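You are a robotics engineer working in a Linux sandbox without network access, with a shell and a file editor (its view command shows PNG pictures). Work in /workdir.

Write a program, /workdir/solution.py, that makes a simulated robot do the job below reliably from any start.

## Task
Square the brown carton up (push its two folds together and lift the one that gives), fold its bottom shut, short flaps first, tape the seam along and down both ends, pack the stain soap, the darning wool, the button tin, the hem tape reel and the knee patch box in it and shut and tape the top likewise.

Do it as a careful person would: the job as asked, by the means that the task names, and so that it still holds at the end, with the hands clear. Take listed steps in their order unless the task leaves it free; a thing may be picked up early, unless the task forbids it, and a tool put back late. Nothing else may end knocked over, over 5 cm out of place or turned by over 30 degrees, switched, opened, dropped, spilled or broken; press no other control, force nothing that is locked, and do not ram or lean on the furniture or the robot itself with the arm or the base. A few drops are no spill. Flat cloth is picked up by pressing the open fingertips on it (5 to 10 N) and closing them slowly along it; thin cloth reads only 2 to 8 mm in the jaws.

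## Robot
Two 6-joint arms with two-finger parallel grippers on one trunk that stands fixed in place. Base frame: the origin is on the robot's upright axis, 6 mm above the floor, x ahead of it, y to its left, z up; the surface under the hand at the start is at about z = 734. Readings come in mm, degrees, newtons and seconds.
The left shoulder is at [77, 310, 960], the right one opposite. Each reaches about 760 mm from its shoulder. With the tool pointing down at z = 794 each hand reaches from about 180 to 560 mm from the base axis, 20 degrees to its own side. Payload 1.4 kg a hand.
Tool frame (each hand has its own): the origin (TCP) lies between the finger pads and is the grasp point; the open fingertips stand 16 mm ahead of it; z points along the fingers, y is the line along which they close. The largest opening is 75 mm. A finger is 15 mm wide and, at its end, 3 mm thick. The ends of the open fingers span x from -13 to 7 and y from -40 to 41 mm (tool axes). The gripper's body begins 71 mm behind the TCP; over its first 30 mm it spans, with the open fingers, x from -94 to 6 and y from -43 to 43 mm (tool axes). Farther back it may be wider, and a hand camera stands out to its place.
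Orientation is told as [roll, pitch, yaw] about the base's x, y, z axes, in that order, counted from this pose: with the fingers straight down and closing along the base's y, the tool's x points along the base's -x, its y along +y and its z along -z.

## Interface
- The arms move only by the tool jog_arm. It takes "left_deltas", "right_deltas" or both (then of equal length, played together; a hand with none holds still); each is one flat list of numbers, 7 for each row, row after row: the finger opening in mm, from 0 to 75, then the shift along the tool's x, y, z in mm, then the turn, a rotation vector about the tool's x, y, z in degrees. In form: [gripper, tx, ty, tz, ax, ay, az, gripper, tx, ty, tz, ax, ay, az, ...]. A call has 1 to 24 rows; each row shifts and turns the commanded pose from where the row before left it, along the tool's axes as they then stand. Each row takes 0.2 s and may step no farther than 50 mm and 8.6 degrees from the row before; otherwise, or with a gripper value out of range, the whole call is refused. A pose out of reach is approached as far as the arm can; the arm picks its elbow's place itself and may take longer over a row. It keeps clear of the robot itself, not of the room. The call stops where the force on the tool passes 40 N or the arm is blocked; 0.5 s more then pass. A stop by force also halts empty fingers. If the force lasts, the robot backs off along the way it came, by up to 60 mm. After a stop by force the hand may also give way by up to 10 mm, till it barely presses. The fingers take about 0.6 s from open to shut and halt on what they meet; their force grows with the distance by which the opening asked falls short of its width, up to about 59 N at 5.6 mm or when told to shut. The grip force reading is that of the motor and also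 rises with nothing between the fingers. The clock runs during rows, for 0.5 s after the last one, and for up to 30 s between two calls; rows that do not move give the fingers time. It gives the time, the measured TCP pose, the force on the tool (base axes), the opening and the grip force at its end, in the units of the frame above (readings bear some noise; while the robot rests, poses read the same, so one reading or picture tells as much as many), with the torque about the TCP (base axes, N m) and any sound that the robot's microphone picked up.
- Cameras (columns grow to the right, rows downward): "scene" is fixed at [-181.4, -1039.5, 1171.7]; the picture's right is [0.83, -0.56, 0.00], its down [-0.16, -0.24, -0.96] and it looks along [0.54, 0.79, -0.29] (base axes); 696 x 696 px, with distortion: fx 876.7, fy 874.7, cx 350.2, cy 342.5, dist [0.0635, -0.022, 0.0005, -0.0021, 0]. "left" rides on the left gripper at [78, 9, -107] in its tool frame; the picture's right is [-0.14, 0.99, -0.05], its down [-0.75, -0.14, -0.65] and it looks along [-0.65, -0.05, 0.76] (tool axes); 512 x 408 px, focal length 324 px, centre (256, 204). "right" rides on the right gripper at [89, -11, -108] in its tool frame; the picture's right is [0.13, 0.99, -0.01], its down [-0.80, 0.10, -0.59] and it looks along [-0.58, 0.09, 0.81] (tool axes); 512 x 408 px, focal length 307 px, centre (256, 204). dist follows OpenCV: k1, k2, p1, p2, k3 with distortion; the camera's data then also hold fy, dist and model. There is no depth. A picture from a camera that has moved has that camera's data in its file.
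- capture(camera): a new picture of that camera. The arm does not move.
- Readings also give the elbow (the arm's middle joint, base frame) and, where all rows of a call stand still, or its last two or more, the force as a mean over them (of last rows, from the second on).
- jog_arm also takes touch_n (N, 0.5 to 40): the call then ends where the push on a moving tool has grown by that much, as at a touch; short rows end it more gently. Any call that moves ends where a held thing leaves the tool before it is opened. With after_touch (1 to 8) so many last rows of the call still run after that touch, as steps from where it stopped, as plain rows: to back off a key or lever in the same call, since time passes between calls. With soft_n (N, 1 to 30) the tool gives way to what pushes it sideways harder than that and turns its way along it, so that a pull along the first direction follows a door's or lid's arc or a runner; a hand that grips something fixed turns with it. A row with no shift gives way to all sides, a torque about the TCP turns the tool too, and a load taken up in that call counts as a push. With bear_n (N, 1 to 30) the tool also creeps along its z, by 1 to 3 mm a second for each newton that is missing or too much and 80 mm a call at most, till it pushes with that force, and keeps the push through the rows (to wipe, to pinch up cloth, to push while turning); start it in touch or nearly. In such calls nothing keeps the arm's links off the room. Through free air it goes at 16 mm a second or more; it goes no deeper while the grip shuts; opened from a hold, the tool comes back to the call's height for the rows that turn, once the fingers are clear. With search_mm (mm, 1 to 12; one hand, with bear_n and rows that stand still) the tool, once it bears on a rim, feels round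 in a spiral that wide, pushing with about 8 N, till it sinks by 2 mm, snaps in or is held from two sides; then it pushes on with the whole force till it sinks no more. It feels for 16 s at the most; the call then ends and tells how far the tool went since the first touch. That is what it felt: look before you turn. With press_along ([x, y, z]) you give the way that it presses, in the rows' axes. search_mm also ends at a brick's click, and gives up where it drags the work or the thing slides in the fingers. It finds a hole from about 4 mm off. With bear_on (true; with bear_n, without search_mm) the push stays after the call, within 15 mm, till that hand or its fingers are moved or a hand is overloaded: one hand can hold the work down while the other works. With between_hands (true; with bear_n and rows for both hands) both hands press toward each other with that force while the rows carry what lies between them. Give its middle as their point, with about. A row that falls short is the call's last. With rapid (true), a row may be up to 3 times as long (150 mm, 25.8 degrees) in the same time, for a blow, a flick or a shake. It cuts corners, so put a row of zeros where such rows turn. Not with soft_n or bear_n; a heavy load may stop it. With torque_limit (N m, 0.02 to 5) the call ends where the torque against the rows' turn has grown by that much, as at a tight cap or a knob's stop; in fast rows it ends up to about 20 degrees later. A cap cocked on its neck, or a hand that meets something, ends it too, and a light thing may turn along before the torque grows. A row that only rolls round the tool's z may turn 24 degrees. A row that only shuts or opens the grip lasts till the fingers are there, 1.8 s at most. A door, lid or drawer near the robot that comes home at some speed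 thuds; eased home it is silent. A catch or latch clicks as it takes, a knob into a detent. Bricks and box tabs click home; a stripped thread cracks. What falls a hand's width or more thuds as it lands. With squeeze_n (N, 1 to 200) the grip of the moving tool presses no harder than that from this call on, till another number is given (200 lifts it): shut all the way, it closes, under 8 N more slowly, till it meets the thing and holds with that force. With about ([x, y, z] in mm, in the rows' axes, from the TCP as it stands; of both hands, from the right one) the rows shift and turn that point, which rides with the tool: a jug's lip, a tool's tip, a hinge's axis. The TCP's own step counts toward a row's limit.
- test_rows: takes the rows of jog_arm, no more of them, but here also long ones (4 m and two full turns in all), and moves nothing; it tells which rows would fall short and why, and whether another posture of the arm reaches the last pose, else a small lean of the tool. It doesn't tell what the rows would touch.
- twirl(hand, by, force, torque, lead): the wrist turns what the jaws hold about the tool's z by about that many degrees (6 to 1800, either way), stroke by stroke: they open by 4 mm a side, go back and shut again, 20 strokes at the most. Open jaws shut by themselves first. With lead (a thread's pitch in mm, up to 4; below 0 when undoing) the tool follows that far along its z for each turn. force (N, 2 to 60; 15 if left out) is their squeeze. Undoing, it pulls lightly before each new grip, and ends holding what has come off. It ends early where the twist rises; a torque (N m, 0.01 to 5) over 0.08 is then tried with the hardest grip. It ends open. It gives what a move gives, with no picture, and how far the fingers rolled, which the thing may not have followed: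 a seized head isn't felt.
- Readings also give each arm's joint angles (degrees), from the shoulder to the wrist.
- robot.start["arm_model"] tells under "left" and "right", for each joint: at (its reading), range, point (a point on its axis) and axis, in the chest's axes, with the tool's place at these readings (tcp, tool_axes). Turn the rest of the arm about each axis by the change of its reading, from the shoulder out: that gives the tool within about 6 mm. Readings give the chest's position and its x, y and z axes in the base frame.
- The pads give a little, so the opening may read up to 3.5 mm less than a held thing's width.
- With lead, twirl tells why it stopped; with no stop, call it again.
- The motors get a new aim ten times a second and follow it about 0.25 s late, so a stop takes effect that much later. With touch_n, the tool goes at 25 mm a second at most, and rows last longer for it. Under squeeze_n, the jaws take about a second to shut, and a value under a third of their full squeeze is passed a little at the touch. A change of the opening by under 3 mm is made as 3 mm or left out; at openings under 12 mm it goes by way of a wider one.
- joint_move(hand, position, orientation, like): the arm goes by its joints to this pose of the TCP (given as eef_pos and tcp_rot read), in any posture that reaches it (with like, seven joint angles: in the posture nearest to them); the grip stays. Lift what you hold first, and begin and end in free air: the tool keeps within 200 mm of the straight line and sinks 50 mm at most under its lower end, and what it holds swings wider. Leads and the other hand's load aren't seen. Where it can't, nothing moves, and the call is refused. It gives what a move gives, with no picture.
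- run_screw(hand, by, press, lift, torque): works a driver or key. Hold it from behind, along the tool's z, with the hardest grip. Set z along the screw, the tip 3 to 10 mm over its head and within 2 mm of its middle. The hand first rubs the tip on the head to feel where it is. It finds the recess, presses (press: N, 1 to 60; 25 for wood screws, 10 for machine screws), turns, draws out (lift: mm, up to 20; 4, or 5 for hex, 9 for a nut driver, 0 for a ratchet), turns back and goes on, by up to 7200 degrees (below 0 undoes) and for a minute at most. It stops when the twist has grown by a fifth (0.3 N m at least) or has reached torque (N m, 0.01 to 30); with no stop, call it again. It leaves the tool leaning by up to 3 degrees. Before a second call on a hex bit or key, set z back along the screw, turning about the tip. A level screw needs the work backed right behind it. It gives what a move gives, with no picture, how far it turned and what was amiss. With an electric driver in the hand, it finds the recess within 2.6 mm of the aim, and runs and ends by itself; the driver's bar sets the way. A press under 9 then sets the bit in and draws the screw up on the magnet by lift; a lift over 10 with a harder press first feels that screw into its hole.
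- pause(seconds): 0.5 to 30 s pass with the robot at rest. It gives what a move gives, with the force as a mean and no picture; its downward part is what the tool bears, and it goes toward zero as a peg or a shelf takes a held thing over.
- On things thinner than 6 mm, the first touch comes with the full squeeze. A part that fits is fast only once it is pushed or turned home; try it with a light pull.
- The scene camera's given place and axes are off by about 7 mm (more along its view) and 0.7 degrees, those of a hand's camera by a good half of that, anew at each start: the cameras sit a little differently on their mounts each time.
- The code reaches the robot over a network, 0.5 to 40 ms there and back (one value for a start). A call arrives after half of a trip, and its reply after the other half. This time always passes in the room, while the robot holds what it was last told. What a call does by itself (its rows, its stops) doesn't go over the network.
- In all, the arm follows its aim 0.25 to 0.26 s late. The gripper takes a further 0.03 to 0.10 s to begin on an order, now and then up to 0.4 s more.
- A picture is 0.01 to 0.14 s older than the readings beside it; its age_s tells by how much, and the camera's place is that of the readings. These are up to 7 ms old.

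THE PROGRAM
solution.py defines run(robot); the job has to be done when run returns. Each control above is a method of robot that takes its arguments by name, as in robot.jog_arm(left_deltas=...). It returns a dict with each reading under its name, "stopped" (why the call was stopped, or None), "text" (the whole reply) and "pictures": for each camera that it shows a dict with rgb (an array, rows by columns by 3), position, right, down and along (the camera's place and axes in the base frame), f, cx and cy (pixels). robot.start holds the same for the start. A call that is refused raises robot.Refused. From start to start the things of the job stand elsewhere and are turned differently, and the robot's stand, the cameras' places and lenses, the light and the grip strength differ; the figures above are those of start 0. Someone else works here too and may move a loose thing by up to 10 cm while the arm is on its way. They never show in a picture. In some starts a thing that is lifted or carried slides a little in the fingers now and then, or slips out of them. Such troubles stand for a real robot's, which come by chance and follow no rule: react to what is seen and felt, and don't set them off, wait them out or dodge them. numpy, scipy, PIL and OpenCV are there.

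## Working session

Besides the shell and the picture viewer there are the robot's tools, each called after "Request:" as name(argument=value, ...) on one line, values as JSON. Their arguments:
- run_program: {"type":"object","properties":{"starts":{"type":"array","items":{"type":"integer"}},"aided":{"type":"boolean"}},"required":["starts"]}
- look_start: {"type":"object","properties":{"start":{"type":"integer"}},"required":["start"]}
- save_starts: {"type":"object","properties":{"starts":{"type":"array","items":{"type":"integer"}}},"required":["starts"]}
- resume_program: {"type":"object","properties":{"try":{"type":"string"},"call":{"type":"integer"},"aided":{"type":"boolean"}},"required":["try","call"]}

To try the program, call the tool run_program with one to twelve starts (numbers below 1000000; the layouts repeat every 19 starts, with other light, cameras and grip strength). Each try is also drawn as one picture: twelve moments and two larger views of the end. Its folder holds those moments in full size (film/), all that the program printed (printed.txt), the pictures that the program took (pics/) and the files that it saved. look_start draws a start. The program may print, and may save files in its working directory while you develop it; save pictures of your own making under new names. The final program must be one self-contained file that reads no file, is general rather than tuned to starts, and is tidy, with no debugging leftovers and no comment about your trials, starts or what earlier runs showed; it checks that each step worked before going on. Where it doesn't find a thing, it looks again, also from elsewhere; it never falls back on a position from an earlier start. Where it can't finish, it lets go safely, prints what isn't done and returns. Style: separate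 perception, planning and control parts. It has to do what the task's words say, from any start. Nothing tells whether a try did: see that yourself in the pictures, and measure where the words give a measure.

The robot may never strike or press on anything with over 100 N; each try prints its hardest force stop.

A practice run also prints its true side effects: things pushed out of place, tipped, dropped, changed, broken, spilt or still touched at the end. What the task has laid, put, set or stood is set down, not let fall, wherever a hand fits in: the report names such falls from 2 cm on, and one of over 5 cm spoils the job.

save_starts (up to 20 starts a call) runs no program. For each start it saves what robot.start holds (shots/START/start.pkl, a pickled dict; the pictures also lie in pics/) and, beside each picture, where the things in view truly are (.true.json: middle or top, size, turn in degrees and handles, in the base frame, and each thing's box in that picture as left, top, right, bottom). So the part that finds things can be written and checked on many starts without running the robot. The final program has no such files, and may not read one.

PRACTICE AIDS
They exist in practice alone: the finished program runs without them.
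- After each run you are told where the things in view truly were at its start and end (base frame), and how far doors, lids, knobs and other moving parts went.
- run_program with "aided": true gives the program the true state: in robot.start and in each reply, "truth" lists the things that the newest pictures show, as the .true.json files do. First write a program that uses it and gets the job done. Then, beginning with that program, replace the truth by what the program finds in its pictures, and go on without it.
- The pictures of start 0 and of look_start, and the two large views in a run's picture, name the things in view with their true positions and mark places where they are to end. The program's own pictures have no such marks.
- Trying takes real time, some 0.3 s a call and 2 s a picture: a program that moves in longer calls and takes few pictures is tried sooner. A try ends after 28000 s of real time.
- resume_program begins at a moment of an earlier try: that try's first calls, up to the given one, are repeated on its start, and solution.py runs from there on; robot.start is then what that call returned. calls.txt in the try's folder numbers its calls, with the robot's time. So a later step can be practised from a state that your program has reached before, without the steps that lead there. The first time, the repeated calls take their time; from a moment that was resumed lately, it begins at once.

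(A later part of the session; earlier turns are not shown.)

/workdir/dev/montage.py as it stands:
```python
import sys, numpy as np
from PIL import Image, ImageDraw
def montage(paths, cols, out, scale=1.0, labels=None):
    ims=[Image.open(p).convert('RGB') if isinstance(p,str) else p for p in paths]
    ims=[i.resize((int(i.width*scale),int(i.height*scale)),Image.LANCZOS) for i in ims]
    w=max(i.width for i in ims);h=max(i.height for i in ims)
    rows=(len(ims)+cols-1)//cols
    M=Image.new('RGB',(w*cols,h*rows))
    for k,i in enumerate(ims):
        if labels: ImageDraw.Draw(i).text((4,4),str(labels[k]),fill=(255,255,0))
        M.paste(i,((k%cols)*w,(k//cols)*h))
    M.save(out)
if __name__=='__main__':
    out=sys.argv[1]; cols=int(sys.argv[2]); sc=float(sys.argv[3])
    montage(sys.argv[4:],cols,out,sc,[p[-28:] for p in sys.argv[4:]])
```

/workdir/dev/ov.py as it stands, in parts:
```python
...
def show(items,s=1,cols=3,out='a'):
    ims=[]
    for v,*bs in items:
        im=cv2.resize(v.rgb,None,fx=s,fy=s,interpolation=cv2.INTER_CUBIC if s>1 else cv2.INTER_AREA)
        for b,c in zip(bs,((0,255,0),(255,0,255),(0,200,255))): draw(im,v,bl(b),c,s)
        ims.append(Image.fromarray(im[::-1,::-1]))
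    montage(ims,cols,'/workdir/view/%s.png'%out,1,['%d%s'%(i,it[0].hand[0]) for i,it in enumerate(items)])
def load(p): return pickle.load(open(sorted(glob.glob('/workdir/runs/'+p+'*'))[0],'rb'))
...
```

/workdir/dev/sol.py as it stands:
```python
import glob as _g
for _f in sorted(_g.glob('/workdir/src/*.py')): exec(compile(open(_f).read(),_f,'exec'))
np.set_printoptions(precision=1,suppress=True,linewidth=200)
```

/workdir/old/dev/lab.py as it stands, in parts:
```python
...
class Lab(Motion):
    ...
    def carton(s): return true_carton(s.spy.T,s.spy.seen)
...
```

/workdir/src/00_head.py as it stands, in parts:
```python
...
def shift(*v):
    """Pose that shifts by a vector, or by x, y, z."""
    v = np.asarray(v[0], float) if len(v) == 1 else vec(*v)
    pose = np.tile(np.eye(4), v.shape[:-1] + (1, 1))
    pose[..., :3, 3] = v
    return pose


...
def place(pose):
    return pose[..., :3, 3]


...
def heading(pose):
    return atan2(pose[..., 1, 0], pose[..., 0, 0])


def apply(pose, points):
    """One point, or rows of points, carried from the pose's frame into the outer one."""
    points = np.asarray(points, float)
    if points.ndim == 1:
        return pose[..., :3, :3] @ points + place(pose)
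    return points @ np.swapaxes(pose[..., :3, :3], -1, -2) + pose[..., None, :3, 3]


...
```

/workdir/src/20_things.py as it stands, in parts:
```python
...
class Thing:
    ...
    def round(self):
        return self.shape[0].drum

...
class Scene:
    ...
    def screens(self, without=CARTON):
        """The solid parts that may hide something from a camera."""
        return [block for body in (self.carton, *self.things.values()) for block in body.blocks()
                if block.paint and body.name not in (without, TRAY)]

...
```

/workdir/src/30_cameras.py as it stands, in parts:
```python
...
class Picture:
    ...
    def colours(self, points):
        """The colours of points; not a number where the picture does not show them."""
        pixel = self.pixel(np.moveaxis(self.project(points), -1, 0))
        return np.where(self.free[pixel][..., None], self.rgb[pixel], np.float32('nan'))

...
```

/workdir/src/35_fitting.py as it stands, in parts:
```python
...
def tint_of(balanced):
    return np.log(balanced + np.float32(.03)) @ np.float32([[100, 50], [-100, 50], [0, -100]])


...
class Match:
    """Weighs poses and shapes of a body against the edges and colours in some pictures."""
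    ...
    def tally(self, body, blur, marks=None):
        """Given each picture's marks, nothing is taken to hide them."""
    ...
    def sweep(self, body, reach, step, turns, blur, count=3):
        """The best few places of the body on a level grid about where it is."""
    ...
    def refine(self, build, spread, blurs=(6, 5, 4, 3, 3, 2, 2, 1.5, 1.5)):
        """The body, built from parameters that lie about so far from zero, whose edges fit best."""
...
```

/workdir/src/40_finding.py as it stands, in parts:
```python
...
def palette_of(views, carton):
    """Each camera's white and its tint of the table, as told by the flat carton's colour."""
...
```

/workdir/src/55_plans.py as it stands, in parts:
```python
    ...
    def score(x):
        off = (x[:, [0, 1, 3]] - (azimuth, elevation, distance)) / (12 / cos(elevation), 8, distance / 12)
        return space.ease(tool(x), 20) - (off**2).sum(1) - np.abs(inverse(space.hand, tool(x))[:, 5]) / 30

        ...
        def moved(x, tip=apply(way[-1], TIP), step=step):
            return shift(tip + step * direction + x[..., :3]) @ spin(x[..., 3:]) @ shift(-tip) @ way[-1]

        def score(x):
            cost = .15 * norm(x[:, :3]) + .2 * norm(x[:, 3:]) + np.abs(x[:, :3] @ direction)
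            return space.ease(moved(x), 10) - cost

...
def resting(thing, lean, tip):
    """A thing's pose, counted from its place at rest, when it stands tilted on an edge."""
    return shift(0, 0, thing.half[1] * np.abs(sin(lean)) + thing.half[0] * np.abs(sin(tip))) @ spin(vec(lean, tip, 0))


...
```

View /workdir/runs/077_start121/film.png

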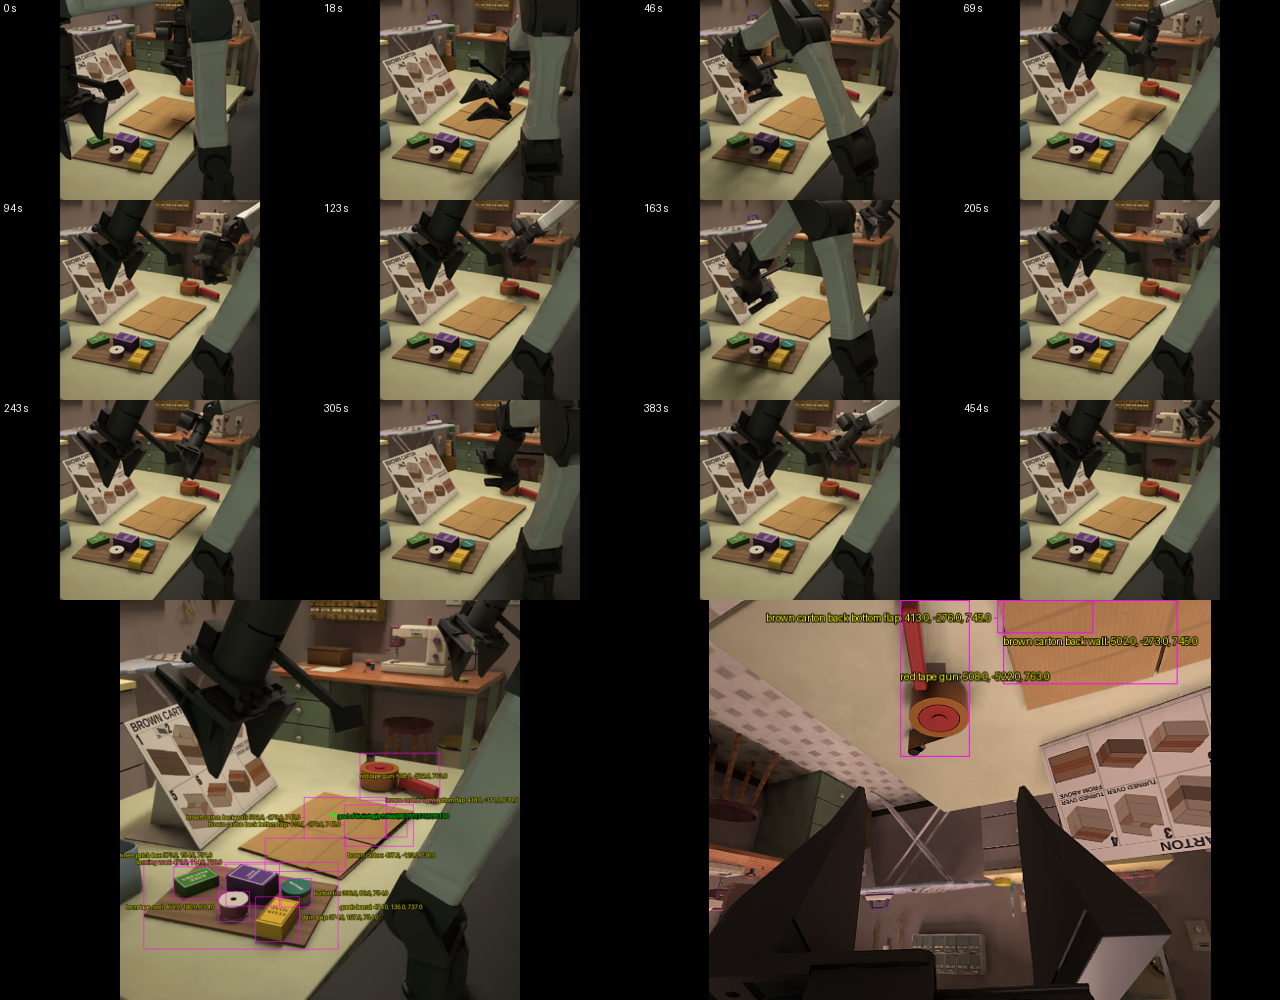

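```bash
cd /workdir; cat > /tmp/a.py <<'E'
from lab import *
import ov
(views,scene,guess,reach),t=ov.load('077_start121/d_0064_find_thing')
print(guess.name,t.name,place(t.pose),place(guess.pose),reach,scene.palette)
thing=scene.resting(guess)
m=Match(views,thing,scene.palette,scene.screens(thing.name))
pk=m.sweep(thing,reach,8,np.arange(-90,90,12),4)
for p in pk+[t.moved(shift(-4,0,-4)@t.pose)]:
    r=m.refine(partial(nudged,scene.resting(p)),(10,10,1.5,.4,.4,8))
    print(place(p.pose).round(),place(r.pose).round(),heading(r.pose),np.ravel(m.tally(r,1.5)).round(),m.score(r))
ov.show([(v,r,pk[0]) for v in views],.8,3)
E
dev/py /tmp/a.py
```

```text
stain soap stain soap [374. 167. 754.] [471.2 135.  750.9] 160 {'left': Light(white=array([197.7, 180.9, 137.2]), table=array([-2.7,  2.4])), 'right': Light(white=array([191. , 159.1, 140.9]), table=array([-2.9,  4.9]))}
[375. 167. 751.] [372. 168. 750.] -76.7489898147912 [  960.  1033. -6621.  9486.] [267.5]
[471. 111. 751.] [470. 112. 753.] 5.490405629288379 [  821.  1175. -8752.  8782.] [-28.1]
[567. 159. 751.] [569. 155. 749.] 71.48674334675044 [  673.  1286. -9324.  9327.] [-243.8]
[370. 167. 750.] [372. 168. 750.] 103.20632141372768 [  959.  1033. -6622.  9487.] [266.7]
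```

View /workdir/view/a.png

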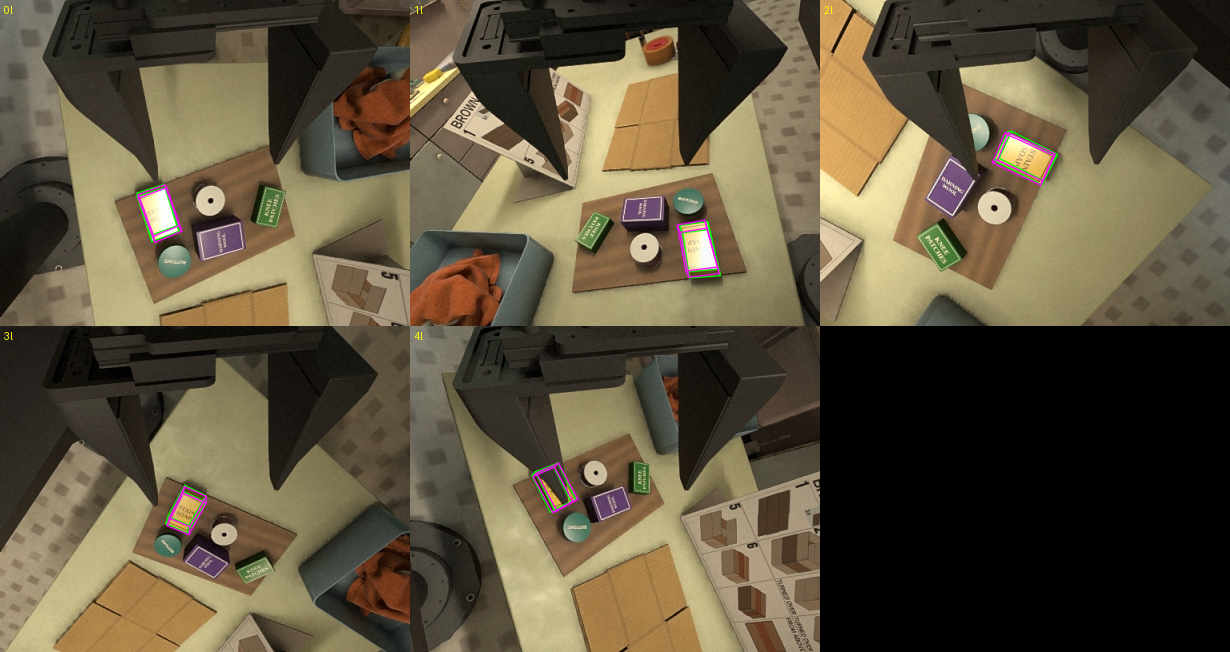

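```bash
cd /workdir; cat >> /tmp/a.py <<'E'
top=apply(r.pose,list(product((-17,0,17),(-30,30),[14])))
for v in views:
    c=v.colours(top);print(c.round().astype(int).tolist());print('   ',tint_of(c/scene.palette['left'].white).round().astype(int).tolist())
    for side in ([22.5,0,0],[-22.5,0,0],[0,37.5,0],[0,-37.5,0]):
        p=apply(r.pose,[side]); 
        if (place(v.pose)-p[0])@(p[0]-place(r.pose))>1500: c=v.colours(p);print('      side',c.round(),tint_of(c/scene.palette['left'].white).round())
E
dev/py /tmp/a.py | tail -n +6; cat src/20_things.py
```

```text
[[115, 89, 63], [113, 87, 60], [109, 83, 62], [119, 93, 67], [111, 87, 64], [114, 89, 63]]
    [[16, 14], [16, 17], [17, 10], [15, 12], [15, 10], [15, 14]]
      side [[255. 253. 195.]] [[-8. -6.]]
[[111, 87, 59], [118, 89, 62], [103, 81, 58], [109, 82, 59], [107, 82, 58], [102, 78, 54]]
    [[15, 18], [18, 17], [14, 13], [18, 14], [17, 15], [17, 17]]
      side [[255. 254. 239.]] [[ -8. -25.]]
[[117, 93, 67], [102, 80, 59], [121, 93, 66], [106, 82, 58], [109, 82, 58], [110, 87, 61]]
    [[13, 12], [14, 10], [17, 15], [16, 14], [18, 16], [14, 14]]
[[98, 73, 53], [111, 85, 60], [95, 75, 52], [84, 66, 46], [108, 81, 60], [90, 72, 51]]
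    [[19, 14], [17, 15], [14, 15], [14, 15], [19, 12], [13, 13]]
      side [[220. 182. 103.]] [[10. 33.]]
[[102, 77, 54], [-9223372036854775808, -9223372036854775808, -9223372036854775808], [-9223372036854775808, -9223372036854775808, -9223372036854775808], [-9223372036854775808, -9223372036854775808, -9223372036854775808], [-9223372036854775808, -9223372036854775808, -9223372036854775808], [-9223372036854775808, -9223372036854775808, -9223372036854775808]]
    [[18, 16], [-9223372036854775808, -9223372036854775808], [-9223372036854775808, -9223372036854775808], [-9223372036854775808, -9223372036854775808], [-9223372036854775808, -9223372036854775808], [-9223372036854775808, -9223372036854775808]]
      side [[105.  81.  55.]] [[16. 18.]]
# ============================================================== model: things

LENGTH, WIDTH, HEIGHT, FLAP, BOARD = 220, 150, 101.4, 75, 3.5
SHORT, LONG = (0, 2), (1, 3)
CARTON, GUN, TRAY = 'carton', 'tape gun', 'tray'


@dataclass(frozen=True)
class Carton:
    """Frame at the middle of the walls, x along the long ones, z toward the end being worked on.

    Walls 0 to 3 face +x, +y, -x, -y. A flap's angle is 0 in line with its wall and 90 when shut.
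    """
    pose: np.ndarray
    corner: float = 90.0
    upper: tuple = (0, 0, 0, 0)
    lower: tuple = (0, 0, 0, 0)
    taped: bool = False
    name = CARTON

    def wall(self, k):
        """Frame in the middle of a wall: y outward, z as the carton's."""
        side = WIDTH / 2 * vec(cos(self.corner), sin(self.corner), 0)
        own = shift(side) if k % 2 else shift(LENGTH / 2, 0, 0) @ turn('z', self.corner - 180)
        return self.pose @ turn('z', 180 * (k // 2)) @ own @ shift(0, BOARD / 2, 0)

    def flap(self, k, angle=None, lower=False):
        """Frame on the middle of a flap's crease: y out of its outer face, z toward its free edge."""
        if angle is None:
            angle = (self.lower if lower else self.upper)[k]
        rise = HEIGHT / 2 - (0 if k % 2 else 4)
        return self.wall(k) @ turn('y', 180 * lower) @ shift(0, 0, rise) @ turn('x', angle)

    def wall_block(self, k):
        half = vec(LENGTH, BOARD, HEIGHT) / 2 if k % 2 else vec(WIDTH, BOARD, HEIGHT - 8) / 2
        return Block(self.wall(k), half, 'card')

    def flap_block(self, k, angle=None, lower=False):
        return Block(self.flap(k, angle, lower) @ shift(0, 0, FLAP / 2),
                     vec((LENGTH if k % 2 else WIDTH) / 2 - 3, BOARD / 2, FLAP / 2), 'card')

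    def blocks(self, without=()):
        return ([self.wall_block(k) for k in range(4)]
                + [self.flap_block(k, lower=True) for k in range(4)]
                + [self.flap_block(k) for k in range(4) if k not in without])

    def folded(self, flaps, angle):
        return replace(self, upper=tuple(angle if k in flaps else a for k, a in enumerate(self.upper)))

    @property
    def shut(self):
        """Only tape keeps the long flaps this far down."""
        return min(self.upper[k] for k in LONG) > 78

    def moved(self, pose):
        return replace(self, pose=pose)

    def other_end(self):
        """The same carton, told from its other end."""
        def mirrored(angles):
            return angles[2], angles[1], angles[0], angles[3]
        return Carton(self.pose @ turn('y', 180), 180 - self.corner, mirrored(self.lower), mirrored(self.upper))

    @property
    def left_fold(self):
        """While it lies on its side: frame under the left fold, x to the right fold, z up."""
        along, up = LENGTH / 2 + WIDTH / 2 * cos(self.corner), BOARD + WIDTH / 2 * sin(self.corner)
        return self.pose @ turn('x', -90) @ shift(-along, 0, -up)

    def lying(self, left_fold, corner):
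        carton = replace(self, pose=np.eye(4), corner=corner)
        return carton.moved(left_fold @ inv(carton.left_fold))

    @property
    def lid(self):
        """Frame on the middle of the shut long flaps, x along the seam toward the robot."""
        return self.pose @ shift(0, 0, (HEIGHT + BOARD) / 2) @ turn('z', 180 * (self.pose[..., 0, 0] > 0))


# The tape gun lies on its side: x runs from the handle to the roller, z up.
HANDLE, ROLL, ROLLER = vec(-93.5, -17.2, 0), vec(38.5, 7.5, 0), vec(141.5, -50.5, 0)
ROLLER_RADIUS = 12
GOODS = ('stain soap', 'darning wool', 'button tin', 'hem tape reel', 'knee patch box')
SHAPES = {
    GUN: [Block(shift(HANDLE), vec(60, 9.5, 16), 'red'), Block(shift(ROLL), vec(54, 54, 23), 'tape', True),
          Block(shift(ROLL), vec(37, 37, 24), 'red', True), Block(shift(ROLLER), vec(12, 12, 26), None, True),
          Block(shift(118, -32, 0), vec(20, 14, 29))],
    TRAY: [Block(np.eye(4), vec(145, 95, 3), 'wood')],
    'stain soap': [Block(np.eye(4), vec(75, 45, 28) / 2, 'yellow')],
    'darning wool': [Block(np.eye(4), vec(80, 50, 40) / 2, 'purple')],
    'button tin': [Block(np.eye(4), vec(54, 54, 27) / 2, 'teal', True)],
    'hem tape reel': [Block(np.eye(4), vec(50, 50, 28) / 2, 'white', True)],
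    'knee patch box': [Block(np.eye(4), vec(70, 45, 22) / 2, 'green')],
}


@dataclass(frozen=True)
class Thing:
    """A rigid thing; the goods are gripped across their y. A tipped box lies on its long side."""
    name: str
    pose: np.ndarray
    tipped: bool = False

    @property
    def shape(self):
        return [block._replace(half=block.half[[0, 2, 1]]) if self.tipped else block for block in SHAPES[self.name]]

    @property
    def half(self):
        return np.max([block.half for block in self.shape], 0)

    @property
    def handle(self):
        return place(self.shape[0].pose)

    @property
    def round(self):
        return self.shape[0].drum

    @property
    def width(self):
        return 2 * self.shape[0].half[1]

    @property
    def weight(self):
        return 4.4 if self.name == GUN else .5

    @property
    def squeeze(self):
        return 200 if self.name == GUN else 22

    def moved(self, pose):
        return replace(self, pose=pose)

    def blocks(self):
        return [block._replace(pose=self.pose @ block.pose) for block in self.shape]

    def balls(self):
        """Balls that roughly fill the thing."""
        balls = []
        for pose, half, _, drum in self.blocks():
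            radius = min(half.min(), 14)
            ring = np.arange(0, 360, 60)
            spots = np.r_[vec(cos(ring), sin(ring), 1), vec(sin(ring), cos(ring), -1)] if drum else CORNERS
            centres = apply(pose, np.unique((spots * (half - radius) / 2).round() * 2, axis=0))
            balls += [(*centre, radius) for centre in centres]
        return np.array(balls)


class Scene:
    """Where everything is believed to be, and where the work is done."""

    def __init__(self, floor, carton, things, palette=None):
        self.floor, self.carton, self.things, self.palette = floor, carton, things, palette
        self.doubts = []        # other ways in which the carton may stand, till it is seen again
        self.gun_at_rest = None
        self.offered = set()    # goods that the left hand has been asked to pass on
        far = max(570, corners_of(carton.blocks())[:, 0].max()) + 70
        self.backdrop = Block(shift(far, 0, floor) @ turn('y', 25) @ shift(200, 0, 0), vec(200, 900, 330))
        tray_side = corners_of(things[TRAY].blocks())[:, 1].min()
        line = min(tray_side - 110, -170)
        self.sideways = 425, min(tray_side - 150, -195), -85
        self.upturned = 445, line, -13

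    def blocks(self, without=None):
        """All but the carton."""
        bodies = [thing for name, thing in self.things.items() if name != without] + self.doubts
        return [self.backdrop] + [block for body in bodies for block in body.blocks()]

    def screens(self, without=CARTON):
        """The solid parts that may hide something from a camera."""
        return [block for body in (self.carton, *self.things.values()) for block in body.blocks()
                if block.paint and body.name not in (without, TRAY)]

    def standing(self, carton, x, y, yaw):
        """The carton upright on the table at that place."""
        carton = carton.moved(shift(x, y, 0) @ turn('z', yaw))
        return carton.moved(shift(0, 0, self.floor - corners_of(carton.blocks())[:, 2].min()) @ carton.pose)

    def resting(self, thing):
        """The thing level on the table, or on the tray, the carton's bottom or packed goods if it is over them."""
        def within(body, half):
            return (np.abs(apply(inv(level(body.pose)), place(thing.pose)))[:2] < half[:2]).all()

        tray = self.things[TRAY]
        rise = 2 * max(tray.half[2] * within(tray, tray.half), BOARD * within(self.carton, vec(LENGTH, WIDTH) / 2))
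        tops = [other.pose[2, 3] + other.half[2] for other in self.things.values()
                if other.name != thing.name and self.holds(other) and within(other, other.half + 14)]
        return thing.moved(level(thing.pose, max([self.floor + rise, *tops]) + thing.half[2]))

    def holds(self, thing):
        return (np.abs(apply(inv(self.carton.pose), place(thing.pose))) < vec(LENGTH, WIDTH, HEIGHT) / 2).all()/tmp/a.py:14: RuntimeWarning: invalid value encountered in cast
  c=v.colours(top);print(c.round().astype(int).tolist());print('   ',tint_of(c/scene.palette['left'].white).round().astype(int).tolist())
```

```bash
cd /workdir; sed -i 's/product((-17,0,17),(-30,30),\[14\])/product((-30,30),(-15,15),[14])/; /for side in/,$d' /tmp/a.py; sed -i 's/c=v.colours(top);/c=np.nan_to_num(v.colours(top));/' /tmp/a.py; dev/py /tmp/a.py | tail -n +6; cat dev/t1.py; ls runs | tail -40 | tr '\n' ' '; df -h /workdir | tail -1
```

```text
[[252, 252, 252], [255, 248, 184], [255, 255, 255], [255, 228, 164]]
    [[-9, -31], [-6, -1], [-9, -31], [2, 6]]
[[245, 210, 135], [254, 236, 173], [252, 230, 175], [253, 253, 254]]
    [[6, 19], [-2, 3], [0, 0], [-9, -32]]
[[255, 217, 123], [255, 255, 203], [230, 186, 86], [232, 192, 109]]
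    [[7, 32], [-9, -9], [12, 54], [10, 33]]
[[213, 171, 73], [223, 184, 92], [208, 170, 91], [228, 198, 137]]
    [[13, 61], [10, 45], [11, 39], [5, 11]]
[[0, 0, 0], [0, 0, 0], [0, 0, 0], [0, 0, 0]]
    [[0, 0], [0, 0], [0, 0], [0, 0]]
"""offline test of finders: dev/py dev/t1.py PATTERN"""
from ov import *
import sol
def pal_for(p):
    k=p.split('start')[1].split('/')[0];f='/tmp/pal%s.pkl'%k
    if not os.path.exists(f):
        (V,),S=load('*start%s/d_*_find_scene'%k);pickle.dump(palette_of(V,S.carton),open(f,'wb'))
    return pickle.load(open(f,'rb'))
def get(p):
    if not p.startswith('/'): p=sorted(glob.glob('/workdir/runs/'+p+'*'))[0]
    a,t=pickle.load(open(p,'rb'))
    for v in a[0]: [v.__dict__.pop(k,0) for k in('edges','free')]
    if len(a)>2 and not getattr(a[1],'palette',0): a[1].palette=pal_for(p)
    return a,t
Q=[];oc=Match.confirms
def conf(s,b):
    h,l,p,a=np.ravel(s.tally(b,1.5));ok=oc(s,b);Q.append((b,'%d%%/%d c%d%s'%(100*h/(l+1),l,100*p/(a+1),'' if ok else ' REJ')));return ok
Match.confirms=conf
def diff(f,t):
    if isinstance(f,Carton):
        t=like(t,f);return '%s y%.0f sq%.0f%+.0f u%s%s'%(I(place(f.pose)-place(t.pose)),wrap(heading(f.pose)-heading(t.pose)),t.corner,f.corner-t.corner,I(t.upper),I(np.r_[f.upper]-t.upper))
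    return f.name.split()[-1]+I(place(f.pose)-place(t.pose))+('' if SHAPES[f.name][0].drum else 'y%.0f'%wrap(heading(f.pose)-heading(t.pose),180))
if __name__=='__main__':
  for pat in sys.argv[1:]:
    for p in sorted(glob.glob('/workdir/runs/'+pat+'*')):
        a,t=get(p);name=p.split('/')[-1][7:-4];Q.clear();t0=time.process_time();r=getattr(sol,name)(*a);tag='%s/%s %.1fs'%(p.split('/')[3].replace('_start',':'),p.split('/')[4][3:6],time.process_time()-t0)
        if name=='find_scene': print(tag,'; '.join(diff(b,t.carton if isinstance(b,Carton) else t.things[b.name]).split(' sq')[0]+' '+q for b,q in Q))
        elif isinstance(r,(bool,np.bool_)): print(tag,r,t,end='; ')
        else: print(tag,*(diff(b,t)+' '+q for b,q in Q[-1:]))
072_start40 072_start41 072_start42 072_start43 073_start50 073_start51 073_start55 073_start56 073_start60 073_start82 074_start50 074_start53 074_start54 074_start56 074_start60 074_start74 075_start101 075_start69 075_start70 075_start72 075_start73 075_start75 075_start79 075_start93 076_start110 076_start111 076_start112 076_start113 076_start114 076_start115 076_start116 076_start117 077_start118 077_start119 077_start120 077_start121 077_start122 077_start123 077_start124 077_start125 /dev/vda        252G   11G   71G  13% /
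```

```bash
cd /workdir; cat > /tmp/b.py <<'E'
from ov import *
for p in sorted(glob.glob('/workdir/runs/07[2-7]*/d_0064_find_scene.pkl')):
    (V,),S=pickle.load(open(p,'rb'));c=S.carton.moved(shift(-4,0,-4)@S.carton.pose)
    pal=palette_of(V,c)
    beside = apply(c.left_fold, list(product(range(30, 400, 10), (-160, -145, 145, 160), [0])))
    o=[]
    for h in HANDS:
        t=np.array([v.colours(beside) for v in V if v.hand==h]).reshape(-1,3);t=t[np.isfinite(t[:,0])]
        o+=[np.percentile((t/pal[h].white).max(1),(50,90)).round(2),pal[h].white.max().round()]
    print(p.split('/')[3][9:],*o,end=' | ')
E
dev/py /tmp/b.py
```

```text
36 [0.9 1. ] 240.0 [1.  1.1] 218.0 | 38 [0.9 0.9] 205.0 [0.9 1. ] 186.0 | 40 [0.9 1. ] 251.0 [0.9 1. ] 224.0 | 56 [0.9 1. ] 270.0 [1.  1.1] 188.0 | 54 [1.1 1.2] 205.0 [1.1 1.2] 207.0 | 56 [0.9 1. ] 270.0 [1.  1.1] 189.0 | 74 [0.8 0.9] 188.0 [0.8 0.9] 169.0 | 69 [0.9 1. ] 197.0 [0.9 1. ] 225.0 | 111 [0.8 0.9] 267.0 [0.8 0.9] 215.0 | 119 [1.  1.1] 211.0 [1.  1.1] 184.0 | 121 [1.  1.2] 198.0 [1.1 1.1] 191.0 | 125 [1.1 1.1] 209.0 [1.1 1.2] 179.0 | 
```

```bash
cd /workdir; dev/sum 077 123 380 | cut -c1-420; dev/sum 077 125 380 | cut -c1-700
```

```text
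== 077_start123
397 slide moved? > C[428 -196 787] y95 sq93 u[3 -2 -1 4]
410 stain moved?
430 stain moved?
445 stain moved? thing:None thing:None thing:None
464 darning moved?
485 darning moved?
499 darning moved? {# 508 ['the right forearm leant on something, up to 6 N']} {# 509 ['the right forearm leant on something, up to 6 N']} {# 510 ['the right forearm leant on something, up to 6 N']} {# 511 ['the right forearm leant on something, up to 4 N']} thing:None thing:None thing:None
518 button moved?
534 button held:None moved?
549 hem moved?
572 hem moved?
586 hem moved?
602 knee moved?
623 knee moved?
637 knee moved? thing:None thing:None > C[446 -203 786] y96 sq92 u[2 -3 -2 1]
662 slide moved? > C[433 -196 786] y95 sq92 u[3 -1 -1 1]
673 fold moved? > C[433 -197 786] y95 sq92 u[65 -2 0 2]
698 fold moved? > C[434 -194 787] y94 sq92 u[65 -3 80 2]
723 crease moved? > C[434 -193 787] y94 sq92 u[65 -3 89 2]
734 crease moved? > C[436 -196 785] y94 sq92 u[64 -2 89 0]
745 crease moved? > C[436 -194 785] y94 sq92 u[64 -3 89 0]
754 crease moved? > C[436 -194 785] y94 sq92 u[65 -3 89 1]
765 crease moved? > C[437 -193 785] y94 sq92 u[65 -3 89 1] { the top shut, tape the top (could not crease a short flap).} {END 778 sim 1608 real 1859 cpu 77}
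== 077_start125
386 turn moved? > C[454 -169 790] y-8 t179 sq88 u[90 90 90 90]
419 slide moved? > C[425 -197 792] y96 sq93 u[0 -1 0 2]
433 stain moved? {the stain soap met something on its way down.} > C[425 -197 791] y96 sq93 u[0 0 0 1]
454 stain moved? {the stain soap met something on its way down.} > C[425 -197 791] y96 sq93 u[0 0 0 0]
484 stain moved? {the stain soap met something on its way down.} > C[425 -197 791] y96 sq93 u[0 0 0 0]
514 stain moved? {the stain soap met something on its way down.} > C[425 -197 792] y95 sq93 u[1 0 0 1]
544 stain moved? {the stain soap met something on its way down.} > C[425 -197 791] y96 sq93 u[0 0 0 0]
574 stain moved? {the stain soap met something on its way down.} > C[425 -197 791] y96 sq93 u[0 0 0 0]
604 stain moved? {the stain soap met something on its way down.} > C[425 -197 791] y96 sq93 u[0 -1 0 0]
634 stain moved? {the fingers missed the stain soap.} > C[425 -197 791] y96 sq93 u[0 -1 0 1]
657 stain moved? {the stain soap met something on its way down.} > C[424 -197 791] y96 sq93 u[0 0 0 0]
679 stain {the left arm cannot reach.} {the left arm cannot reach.} {the left arm cannot reach.} thing:None thing:None thing:None {the stain soap was not found.} > C[425 -197 791] y96 sq93 u[0 0 0 0]
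698 stain {the left arm cannot reach.} {the left arm cannot reach.} {the left arm cannot reach.} thing:None thing:None thing:None {the stain soap was not found.} > C[425 -197 791] y96 sq93 u[0 -1 0 0]
717 stain {the left arm cannot reach.} {the left arm cannot reach.} {the left arm cannot reach.} thing:None thing:None thing:None {the stain soap was not found.} > C[425 -197 791] y96 sq93 u[1 -1 0 0]
736 stain {the left arm cannot reach.} {the left arm cannot reach.} {the left arm cannot reach.} thing:None thing:None thing:None {the stain soap was not found.} > C[425 -197 791] y96 sq93 u[0 -1 0 0]
755 stain {the left arm cannot reach.} {the left arm cannot reach.} {the left arm cannot reach.} thing:None thing:None thing:None {the stain soap was not found.} > C[424 -197 791] y96 sq92 u[1 0 0 0] {op shut, tape the top (the stain soap is not in the carton).} {the left arm cannot reach.} {the left arm cannot reach.} {the left arm cannot reach.} {END 788 sim 1598 real 2006 cpu 89}
```

```bash
cd /workdir; dev/g 077 123 428 520 . 190
```

```text
428 lay_down:44 L[396 -18 744] m[-1 5 0] F[0 1 2] g45 held[4 1 2]
429 lay_down:46 L[396 -18 744] m[-1 4 0] F[0 0 2] g63
430 lay_down:47 L[394 -14 820] m[2 1 0] F[0 0 1] g63
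MARK 430 stain soap
432 go:48 C[431 -199 791] y95 u[0 -1 0 0] L[324 16 887] m[1 -1 0] F[0 0 1] g73
433 == find_thing [388 -17 747] y-7 
      true [393 -16 753] y-7
434 park:51 C[431 -198 791] y95 u[0 -1 0 0] L[311 323 1080] m[2 1 -1] F[1 0 -1] g73
436 go:48 C[430 -198 791] y95 u[1 -1 0 0] R[398 -17 816] m[-5 -1 1] F[0 0 -1] g71
437 == stillre [393 -18 744] y-8 
      true [393 -16 753] y-7
438 take:14 C[431 -200 791] y95 u[2 -1 0 0] R[395 -18 775] m[-2 0 2] F[0 0 0] g71
439 take:15 R[395 -17 774] m[-1 0 3] F[0 0 0] g71
440 take:16 C[431 -201 791] y94 u[2 -1 0 0] R[393 -18 739] m[0 1 3] F[0 0 0] g71
441 take:17 R[394 -18 740] m[0 0 2] F[0 0 1] g71
442 take:20 R[394 -18 739] m[-1 0 3] F[0 0 0] g45
443 take:27 R[395 -18 739] m[-1 1 7] F[-1 0 3] g45 held[5 1 6]
444 take:27 R[392 -21 743] m[2 4 7] F[0 0 3] g45 held[4 1 5]
445 take:28 R[395 -18 812] m[-1 1 5] F[0 0 2] g45 held[4 0 0]
MARK 445 stain soap
446 == find_held [392 -18 815] y-8 
      true [392 -17 820] y-8 was [388 -17 820] y-8
448 go:48 C[431 -201 791] y95 u[2 -1 0 0] R[451 -145 952] m[1 2 4] F[0 0 1] g45 held[0 -1 5]
449 == stillre C[432 -199 787] y96 t1 u[3 -2 -1 4] 
      true C[431 -201 791] y95 u[2 -1 0 0]
450 go:48 R[455 -148 950] m[1 0 6] F[0 0 2] g45 held[0 -1 5]
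452 lay_down:34 C[431 -201 791] y94 u[0 -1 0 0] R[457 -151 777] m[1 2 4] F[0 0 0] g45 held[3 -2 5]
453 lay_down:36 C[432 -201 791] y94 u[0 -1 0 0] R[460 -150 754] m[-2 1 1] F[0 0 0] g45 held[3 -2 6]
454 lay_down:38 R[460 -149 754] m[-2 0 2] F[0 0 -4] g45 held[4 -3 5]
455 lay_down:44 R[460 -150 754] m[-2 1 0] F[0 0 -1] g45 held[4 -3 5]
456 lay_down:46 C[437 -200 791] y94 u[0 -1 0 0] R[460 -150 752] m[-2 0 2] F[0 0 0] g53
458 lay_down:47 R[459 -151 953] m[-3 3 3] F[-1 0 1] g53
459 go:48 R[441 -135 906] m[-1 4 5] F[0 1 2] g75
460 == find_thing None 
      true [464 -155 760] y95
461 go:48 R[424 -176 975] m[-1 0 3] F[0 0 0] g75
462 == find_thing None 
      true [464 -155 760] y95
463 go:48 R[396 -121 968] m[-1 1 4] F[0 1 1] g75
464 == find_thing None 
      true [464 -155 760] y95
MARK 464 darning wool
466 park:51 R[292 -407 1067] m[2 -2 2] F[0 0 -1] g75
467 go:48 L[411 72 893] m[0 -1 -1] F[0 0 0] g73
468 == find_thing [481 56 759] y-29 
      true [485 57 765] y-29
469 go:48 L[486 54 833] m[0 0 0] F[0 0 0] g73
470 == stillre [482 55 755] y-29 
      true [485 57 765] y-29
471 take:14 L[484 55 791] m[2 -1 2] F[0 0 1] g73
472 take:15 L[484 54 789] m[2 -1 5] F[0 0 3] g73
473 take:16 L[487 53 759] m[-1 1 0] F[0 0 2] g73
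474 take:17 L[485 54 754] m[1 0 5] F[0 0 3] g73
475 take:20 L[485 54 753] m[1 -1 6] F[-1 0 3] g49
476 take:27 L[479 57 756] m[7 -3 7] F[0 0 2] g49 held[3 0 5]
477 take:27 L[482 56 760] m[4 -2 7] F[0 0 0] g49 held[3 0 6]
478 take:28 L[488 52 834] m[-2 1 -1] F[0 0 -1] g49 held[1 1 5]
479 go:48 L[363 -16 829] m[-1 -2 0] F[0 0 0] g49 held[2 1 3]
480 lay_down:34 L[362 -15 790] m[0 -3 -1] F[0 0 1] g49 held[2 1 4]
481 lay_down:36 L[363 -18 755] m[-1 0 -1] F[0 -1 0] g49 held[4 0 3]
482 lay_down:38 L[361 -16 749] m[1 -2 5] F[0 0 -2] g49 held[4 1 4]
483 lay_down:44 L[361 -16 749] m[1 -2 0] F[0 -1 0] g49 held[4 1 4]
484 lay_down:46 L[363 -18 749] m[-1 0 0] F[0 0 0] g68
485 lay_down:47 L[364 -17 829] m[-2 -1 0] F[0 0 0] g68
MARK 485 darning wool
486 go:48 L[299 20 889] m[0 -2 1] F[0 0 0] g74
487 == find_thing [359 -17 753] y7 
      true [361 -16 759] y7
488 park:51 L[313 324 1079] m[1 1 0] F[0 0 1] g74
490 go:48 R[366 -18 824] m[-4 1 3] F[0 0 -2] g75
491 == stillre [360 -17 749] y7 
      true [361 -16 759] y7
492 take:14 R[365 -17 785] m[-3 0 3] F[0 0 -1] g75
493 take:15 R[365 -17 783] m[-3 0 4] F[-1 0 -1] g75
494 take:16 R[364 -16 750] m[-2 0 3] F[-1 0 -4] g75
495 take:17 R[360 -19 747] m[2 2 5] F[-1 0 -1] g75
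496 take:20 R[363 -17 747] m[0 1 5] F[0 0 -2] g49
497 take:27 R[363 -17 747] m[0 1 9] F[0 0 0] g49 held[3 1 6]
498 take:27 R[359 -21 750] m[4 4 12] F[0 0 0] g49 held[3 1 4]
499 take:28 R[366 -15 824] m[-3 -2 3] F[0 0 -2] g49 held[2 1 6]
MARK 499 darning wool
500 == find_held [364 -15 829] y7 
      true [363 -15 836] y7 was [361 -16 830] y7
502 go:48 R[408 -197 957] m[-1 -1 2] F[0 0 1] g49 held[-1 -2 8]
503 == stillre C[439 -197 785] y94 t1 u[3 -2 -1 4] 
      true C[437 -200 791] y94 u[0 -1 0 0]
504 go:48 R[407 -195 958] m[1 0 3] F[0 0 2] g49 held[0 -3 8]
506 lay_down:34 R[409 -189 783] m[-1 -2 2] F[0 0 0] g49 held[3 -3 9]
507 lay_down:36 C[439 -201 791] y95 u[0 -1 0 -1] R[414 -186 763] m[-10 -3 -2] F[-1 -1 -3] g49 held[3 -3 8]
  # 508 ['the right forearm leant on something, up to 6 N']
508 lay_down:38 C[439 -201 791] y95 u[0 -1 0 -2] R[416 -184 761] m[-13 -5 -1] F[-1 -1 -5] g49 held[3 -3 8]
  # 509 ['the right forearm leant on something, up to 6 N']
509 lay_down:44 R[415 -184 761] m[-12 -5 0] F[-1 -1 -1] g49 held[4 -3 8]
  # 510 ['the right forearm leant on something, up to 6 N']
510 lay_down:46 R[415 -184 761] m[-12 -5 0] F[-1 -1 -1] g59
  # 511 ['the right forearm leant on something, up to 4 N']
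512 lay_down:47 C[439 -201 791] y95 u[0 -1 0 -1] R[407 -193 958] m[1 -2 3] F[0 0 1] g59
513 go:48 R[415 -167 922] m[-1 1 4] F[0 1 1] g72
514 == find_thing None 
      true [416 -191 765] y94
515 go:48 R[374 -205 983] m[0 0 4] F[0 1 1] g72
516 == find_thing None 
      true [416 -191 765] y94
517 go:48 R[355 -161 977] m[-1 1 2] F[-1 1 1] g72
518 == find_thing None 
      true [416 -191 765] y94
MARK 518 button tin
520 park:51 R[293 -406 1067] m[2 -3 1] F[0 0 -1] g72
```

```bash
cd /workdir; grep -n "planning: " src/55_plans.py; sed -n '/planning: .*pack/,$p' src/55_plans.py; cat src/50_paths.py | head -50
```

```text
1:# ============================================================== planning: looking
83:# ============================================================== planning: the carton
365:# ============================================================== planning: taping
454:# ============================================================== planning: the goods
# ============================================================== planning: free paths

@dataclass
class Space:
    """What one arm has to keep clear of."""
    hand: str
    carried: np.ndarray
    floor: float
    blocks: list
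    other: tuple = None

    def besides(self, blocks):
        return replace(self, blocks=self.blocks + blocks)

    def clearance(self, q):
        centres, radii = arm_balls(self.hand, q, self.carried)
        gap = np.minimum(centres[..., 2] - self.floor, block_distance(centres, BODY + self.blocks))
        if self.other is not None:
            there, size = self.other
            squares = (centres**2).sum(-1)[..., None] + (there**2).sum(-1)[..., None, :]
            apart = np.sqrt(np.abs(squares - 2 * centres @ np.swapaxes(there, -1, -2))) - size
            gap = np.minimum(gap, apart.min(-1) - 30)
        wrist_ahead = 264 * sin(q[..., 1]) + 252 * cos(q[..., 1] + q[..., 2] - 14) + 74 * cos(q[..., 1:4].sum(-1))
        return np.minimum((gap - radii).min(-1), wrist_ahead - 40)

    def ease(self, tools, enough=15):
        """The lesser of the joints' room (degrees) and the clearance (mm) at each tool pose."""
        q = inverse(self.hand, tools)
        return np.minimum(np.minimum(joint_room(q) - 3, self.clearance(q)), enough)

    def least(self, *tools, enough=12):
        """For each trial, along the first axis, the least ease of all its poses."""
        return np.min([self.ease(poses, enough).reshape(len(poses), -1).min(1) for poses in tools], 0)


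def free_path(space, start, goal, wanted=25):
    """Joint angles at the corners of a clear path, by two growing trees."""
    reach = vec(8, 8, 7, 5, 4, 3)
    ends = space.clearance(np.array([start, goal])) - 2

    def clear(a, b):
        q = np.linspace(a, b, int(norm((b - a) * reach) / 10) + 2)
        need = np.minimum(ends[0] + .12 * norm((q - start) * reach), ends[1] + .12 * norm((q - goal) * reach))
        return (space.clearance(q) >= np.minimum(need, wanted)).all()

    def straighten(path):
        kept, k = [path[0]], 0
        while k < len(path) - 1:
            k = next((j for j in range(len(path) - 1, k + 1, -1) if clear(path[k], path[j])), k + 1)
            kept.append(path[k])
```

```bash
cd /workdir; sed -n '454,$p' src/55_plans.py; sed -n '50,$p' src/50_paths.py;  dev/g 077 123 534 662 'MARK|==|true|lay_down|#' 170 | grep -v " L\["
```

```text
# ============================================================== planning: the goods

Pick = namedtuple('Pick', 'hand way grip opening strained', defaults=(False,))

# Places along the carton, across it away from the robot, and above its floor. What stands tall is in the middle,
# where the short flaps pass it as they are creased.
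SLOTS = {'stain soap': (-44, 31, 0), 'darning wool': (-8, -32, 0), 'button tin': (-6, -33, 40),
         'hem tape reel': (40, 33, 0), 'knee patch box': (0, 34, 28)}


def grip_on(thing, tilt):
    """The tool in a thing's frame, tilted about the line along which it closes."""
    return shift(0, 0, abs(thing.half[2] - 14)) @ turn('y', 180 + tilt) @ shift(2, 0, -9)


def wide_opening(thing):
    return min(max(thing.width + 18, 55), 75)


def plan_way_up(scene, hand, thing, tool):
    """A hand's way up from a lying thing."""
    return way_out(room(scene, hand, wide_opening(thing), BUT_PADS, thing.name), tool, Z, (35, 45))


def resting(thing, lean, tip):
    """A thing's pose, counted from its place at rest, when it stands tilted on an edge."""
    return shift(0, 0, thing.half[1] * np.abs(sin(lean)) + thing.half[0] * np.abs(sin(tip))) @ spin(vec(lean, tip, 0))


def stretch(hand, tools):
    """How far the elbow is opened beyond where the arm moves true."""
    return over(-inverse(hand, tools)[..., 2], 28)


def plan_pick(scene, hand, thing, tilt=None):
    """How a hand takes a thing, with that tilt if one is given and as wide as there is room; None if it cannot."""
    def grip(x):
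        spun = x[..., 2] if thing.round else 180 * np.round(x[..., 2] / 180)
        return turn('z', spun), grip_on(thing, x[..., 0] if tilt is None else tilt + 0 * x[..., 0])

    def tool(x):
        spun, held = grip(x)
        return thing.pose @ spun @ turn('x', x[..., 1]) @ held

    def score(space, x):
        cost = np.abs(x[:, :2]) @ (.03, .25) + over(np.abs(x[:, :2]), (35, 12)).sum(1) + .12 * stretch(hand, tool(x))
        return space.least(tool(x), shift(0, 0, 30) @ tool(x), enough=6) - cost

    for spare, needed in ((26, 1), (20, 0), (15, -3)):
        opening = min(thing.width + spare, 75)
        space = room(scene, hand, opening, without=thing.name).besides(scene.carton.blocks())
        space.floor -= 10
        space.blocks = [block for block in space.blocks if block.paint != 'wood']
        x, best = best_of(partial(score, space), (15, 6, 120))
        if space.ease(tool(x)) > needed and best > -10:
            strained = stretch(hand, tool(x)) > 12 or abs(x[1]) > 6
            return Pick(hand, way_out(space, tool(x), Z, (35, 40)), grip(x)[1], opening, strained)
    return None


def stowing_tilt(thing):
    """The tilt of the grip at which the hand fits in the carton over a thing's place."""
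    return 3 - abs(SLOTS[thing.name][0]) / 2


def plan_stowing(scene, held):
    """The right hand's way from the held thing's place in the carton up into the open."""
    carton, (along, across, up) = scene.carton, SLOTS[held.name]
    bottom = carton.pose @ turn('z', 180 * (carton.pose[0, 1] < 0)) @ shift(0, 0, 6 - HEIGHT / 2)
    slot = bottom @ shift(along, across, up + held.half[2]) @ turn('z', 180 * (along < 0))
    shaft = [Block(block.pose @ shift(0, 60, 0), block.half + (0, 60, 0))
             for k in range(4) for block in (carton.wall_block(k), carton.flap_block(k))]
    space = replace(room(scene, 'right', held.width, BUT_TIPS), blocks=shaft)
    beside = [block for block in scene.blocks(held.name) if block.pose[2, 3] + block.half[2] > slot[2, 3]]
    balls = held.balls()

    def tool(x):
        return slot @ shift(x[..., 2], x[..., 3], 0) @ resting(held, x[..., 0], x[..., 1]) @ inv(held.pose)

    def score(x):
        free = (block_distance(apply(tool(x), balls[:, :3]), beside) - balls[:, 3]).min(1)
        cost = .1 * np.abs(x).sum(1) + over(np.abs(x), (10, 10, 10, 5)).sum(1)
        return space.least(tool(x), enough=10) - over(9, free) - cost

    x = settle(score, (6, 3, 4, 3), (0, 0, 0, 0), f'put the {held.name} in the carton', -15, rounds=7)
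    return way_out(space, tool(x), Z, (25, 25, 30, 40, 40, 40))


def plan_handing_on(scene, thing, tilt):
    """The left hand's pick, and its way up from a free place where it can leave the thing for the right one."""
    tray, pick = scene.things[TRAY], plan_pick(scene, 'left', thing)
    if pick is None:
        raise Trouble(f'the {thing.name} is out of reach')
    others = [block for block in scene.blocks(thing.name) if block.paint != 'wood'] + scene.carton.blocks()
    left, right = (Space(hand, hand_balls(hand, 72), scene.floor - 10, others) for hand in HANDS)

    def spot(x):
        flat = shift(x[..., 0], x[..., 1], 0) @ turn('z', x[..., 2])
        outside = (np.abs(apply(inv(tray.pose) @ flat, CORNERS * thing.half)[..., :2]) - tray.half[:2]).max(-1)
        on_tray = outside.max(-1) < 0
        margin = np.where(on_tray, 8 - outside.max(-1), outside.min(-1))
        return shift(0, 0, scene.floor + on_tray * 2 * tray.half[2] + thing.half[2]) @ flat, margin

    def giving(x):
        return spot(x)[0] @ resting(thing, x[..., 3], x[..., 4]) @ pick.grip

    def score(x):
        there, margin = spot(x)
        grips = [there @ turn('z', spun) @ grip_on(thing, tilt) for spun in (0, 180)]
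        taking = [right.least(tools, enough=10) - .3 * stretch('right', tools) for tools in grips]
        free = block_distance(apply(there, CORNERS * thing.half), others).min(1) - 8
        ease = np.min([left.least(giving(x)), np.max(taking, 0), margin, free], 0)
        return ease - over(350, x[:, 0]) - .3 * np.abs(x[:, 3:]).sum(1) - .1 * stretch('left', giving(x))

    x = settle(score, (60, 90, 120, 4, 4), (390, -20, 0, 0, 0), f'hand the {thing.name} on', -4, count=300)
    return pick, way_out(left, giving(x), Z, (35, 40))
            kept.append(path[k])
        return kept

    if clear(start, goal):
        return [start, goal]
    rng = np.random.default_rng(0)
    trees = ([[start]], [[goal]])
    for k in range(600):
        target = start + rng.random() * (goal - start) + rng.normal(size=6) * min(8 + k / 4, 45)
        target = np.clip(target, LOWEST + 6, HIGHEST - 6)
        branch = min(trees[k % 2], key=lambda b: norm((b[-1] - target) * reach))
        step = target - branch[-1]
        new = branch[-1] + step * min(1, rng.uniform(40, 200) / norm(step * reach))
        if not clear(branch[-1], new):
            continue
        trees[k % 2].append(branch + [new])
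        facing = min(trees[1 - k % 2], key=lambda b: norm((b[-1] - new) * reach))
        if clear(new, facing[-1]):
            path = straighten(branch + [new] + facing[::-1])
            path = [q for a, b in zip(path, path[1:]) for q in np.linspace(a, b, 4, endpoint=False)] + path[-1:]
            return straighten(path[::-1])[::1 if k % 2 else -1]
    if wanted > 10:
        return free_path(space, start, goal, wanted / 2)
    raise Trouble(f'the {space.hand} arm has no clear way')
MARK 534 button tin
535 == find_held None 
      true [402 68 836] y-60 was [387 91 831] y-60
539 == stillre C[440 -204 789] y96 t1 u[3 -2 -1 4] 
      true C[439 -201 791] y95 u[0 -1 0 -1]
541 lay_down:34 R[413 -202 809] m[-2 -1 3] F[0 0 0] g51 held[-1 28 7]
542 lay_down:36 R[410 -203 784] m[0 1 2] F[0 0 1] g51 held[0 28 5]
543 lay_down:38 R[410 -203 784] m[-1 0 3] F[0 0 -4] g51 held[0 28 5]
544 lay_down:44 R[411 -203 784] m[-1 0 0] F[0 0 -2] g51 held[0 28 4]
545 lay_down:46 R[412 -203 782] m[-2 0 2] F[0 0 -1] g62
547 lay_down:47 R[413 -204 984] m[-3 -1 2] F[-1 0 1] g62
549 == find_thing [410 -181 798] y95 
      true [412 -179 799] y95
MARK 549 hem tape reel
553 == find_thing [520 137 753] y-12 
      true [525 137 759] y-13
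556 == stillre [520 139 751] y-12 
      true [525 137 759] y-12
MARK 572 hem tape reel
574 == find_thing [367 67 754] y-46 
      true [371 68 759] y-45
578 == stillre [369 66 752] y-46 
      true [371 68 759] y-46
MARK 586 hem tape reel
587 == find_held [374 68 830] y-47 
      true [373 71 836] y-47 was [372 71 831] y-47
590 == stillre C[442 -200 787] y93 t1 u[3 -2 -1 4] 
      true C[439 -201 791] y95 u[0 -1 0 -1]
593 lay_down:34 R[478 -230 778] m[2 -2 1] F[0 0 0] g49 held[3 4 8]
594 lay_down:36 C[443 -203 791] y96 u[0 -1 -1 -1] R[482 -231 758] m[-2 -1 -3] F[1 0 -2] g49 held[3 4 7]
595 lay_down:38 R[483 -231 757] m[-2 -1 -2] F[1 0 -4] g49 held[4 4 8]
596 lay_down:44 R[483 -231 757] m[-3 -1 0] F[0 0 0] g49 held[3 4 7]
597 lay_down:46 C[448 -202 791] y96 u[0 -1 -1 -1] R[483 -231 757] m[-3 -1 0] F[0 0 0] g58
599 lay_down:47 R[475 -232 953] m[-1 1 2] F[-1 0 1] g59
602 == find_thing [483 -222 755] y-87 
      true [486 -223 759] y-86
MARK 602 knee patch box
604 == find_thing [399 159 751] y-40 
      true [403 161 756] y-41
606 == stillre [400 160 748] y-41 
      true [403 161 756] y-41
MARK 623 knee patch box
625 == find_thing [366 75 751] y-26 
      true [370 76 756] y-26
629 == stillre [365 76 747] y-26 
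      true [370 76 756] y-26
MARK 637 knee patch box
638 == find_held [368 79 828] y155 
      true [372 79 834] y155 was [369 79 829] y155
643 == stillre C[449 -200 787] y95 t1 u[3 -2 -1 4] 
      true C[448 -202 791] y96 u[0 -1 -1 -1]
645 lay_down:34 R[483 -191 805] m[-3 -1 0] F[0 0 0] g44 held[2 2 9]
646 lay_down:36 R[480 -192 779] m[3 0 1] F[0 0 0] g44 held[2 3 8]
647 lay_down:38 R[477 -193 773] m[5 1 8] F[0 0 -2] g44 held[2 3 9]
648 lay_down:44 R[477 -193 773] m[5 1 0] F[1 0 -1] g44 held[1 3 9]
649 lay_down:46 R[477 -193 773] m[5 1 -1] F[1 0 -1] g54
651 lay_down:47 R[481 -189 981] m[-3 -3 -1] F[0 0 1] g54
654 == find_thing None 
      true [479 -190 784] y-85
656 == find_thing None 
      true [479 -190 784] y-85
658 == find_thing [477 -190 781] y-84 
      true [479 -190 784] y-85
662 == find_carton C[446 -203 786] y96 u[2 -3 -2 1] 
      true C[448 -202 791] y96 u[0 -1 -1 -1]
MARK 662 step
MARK 662 slidecarton
```

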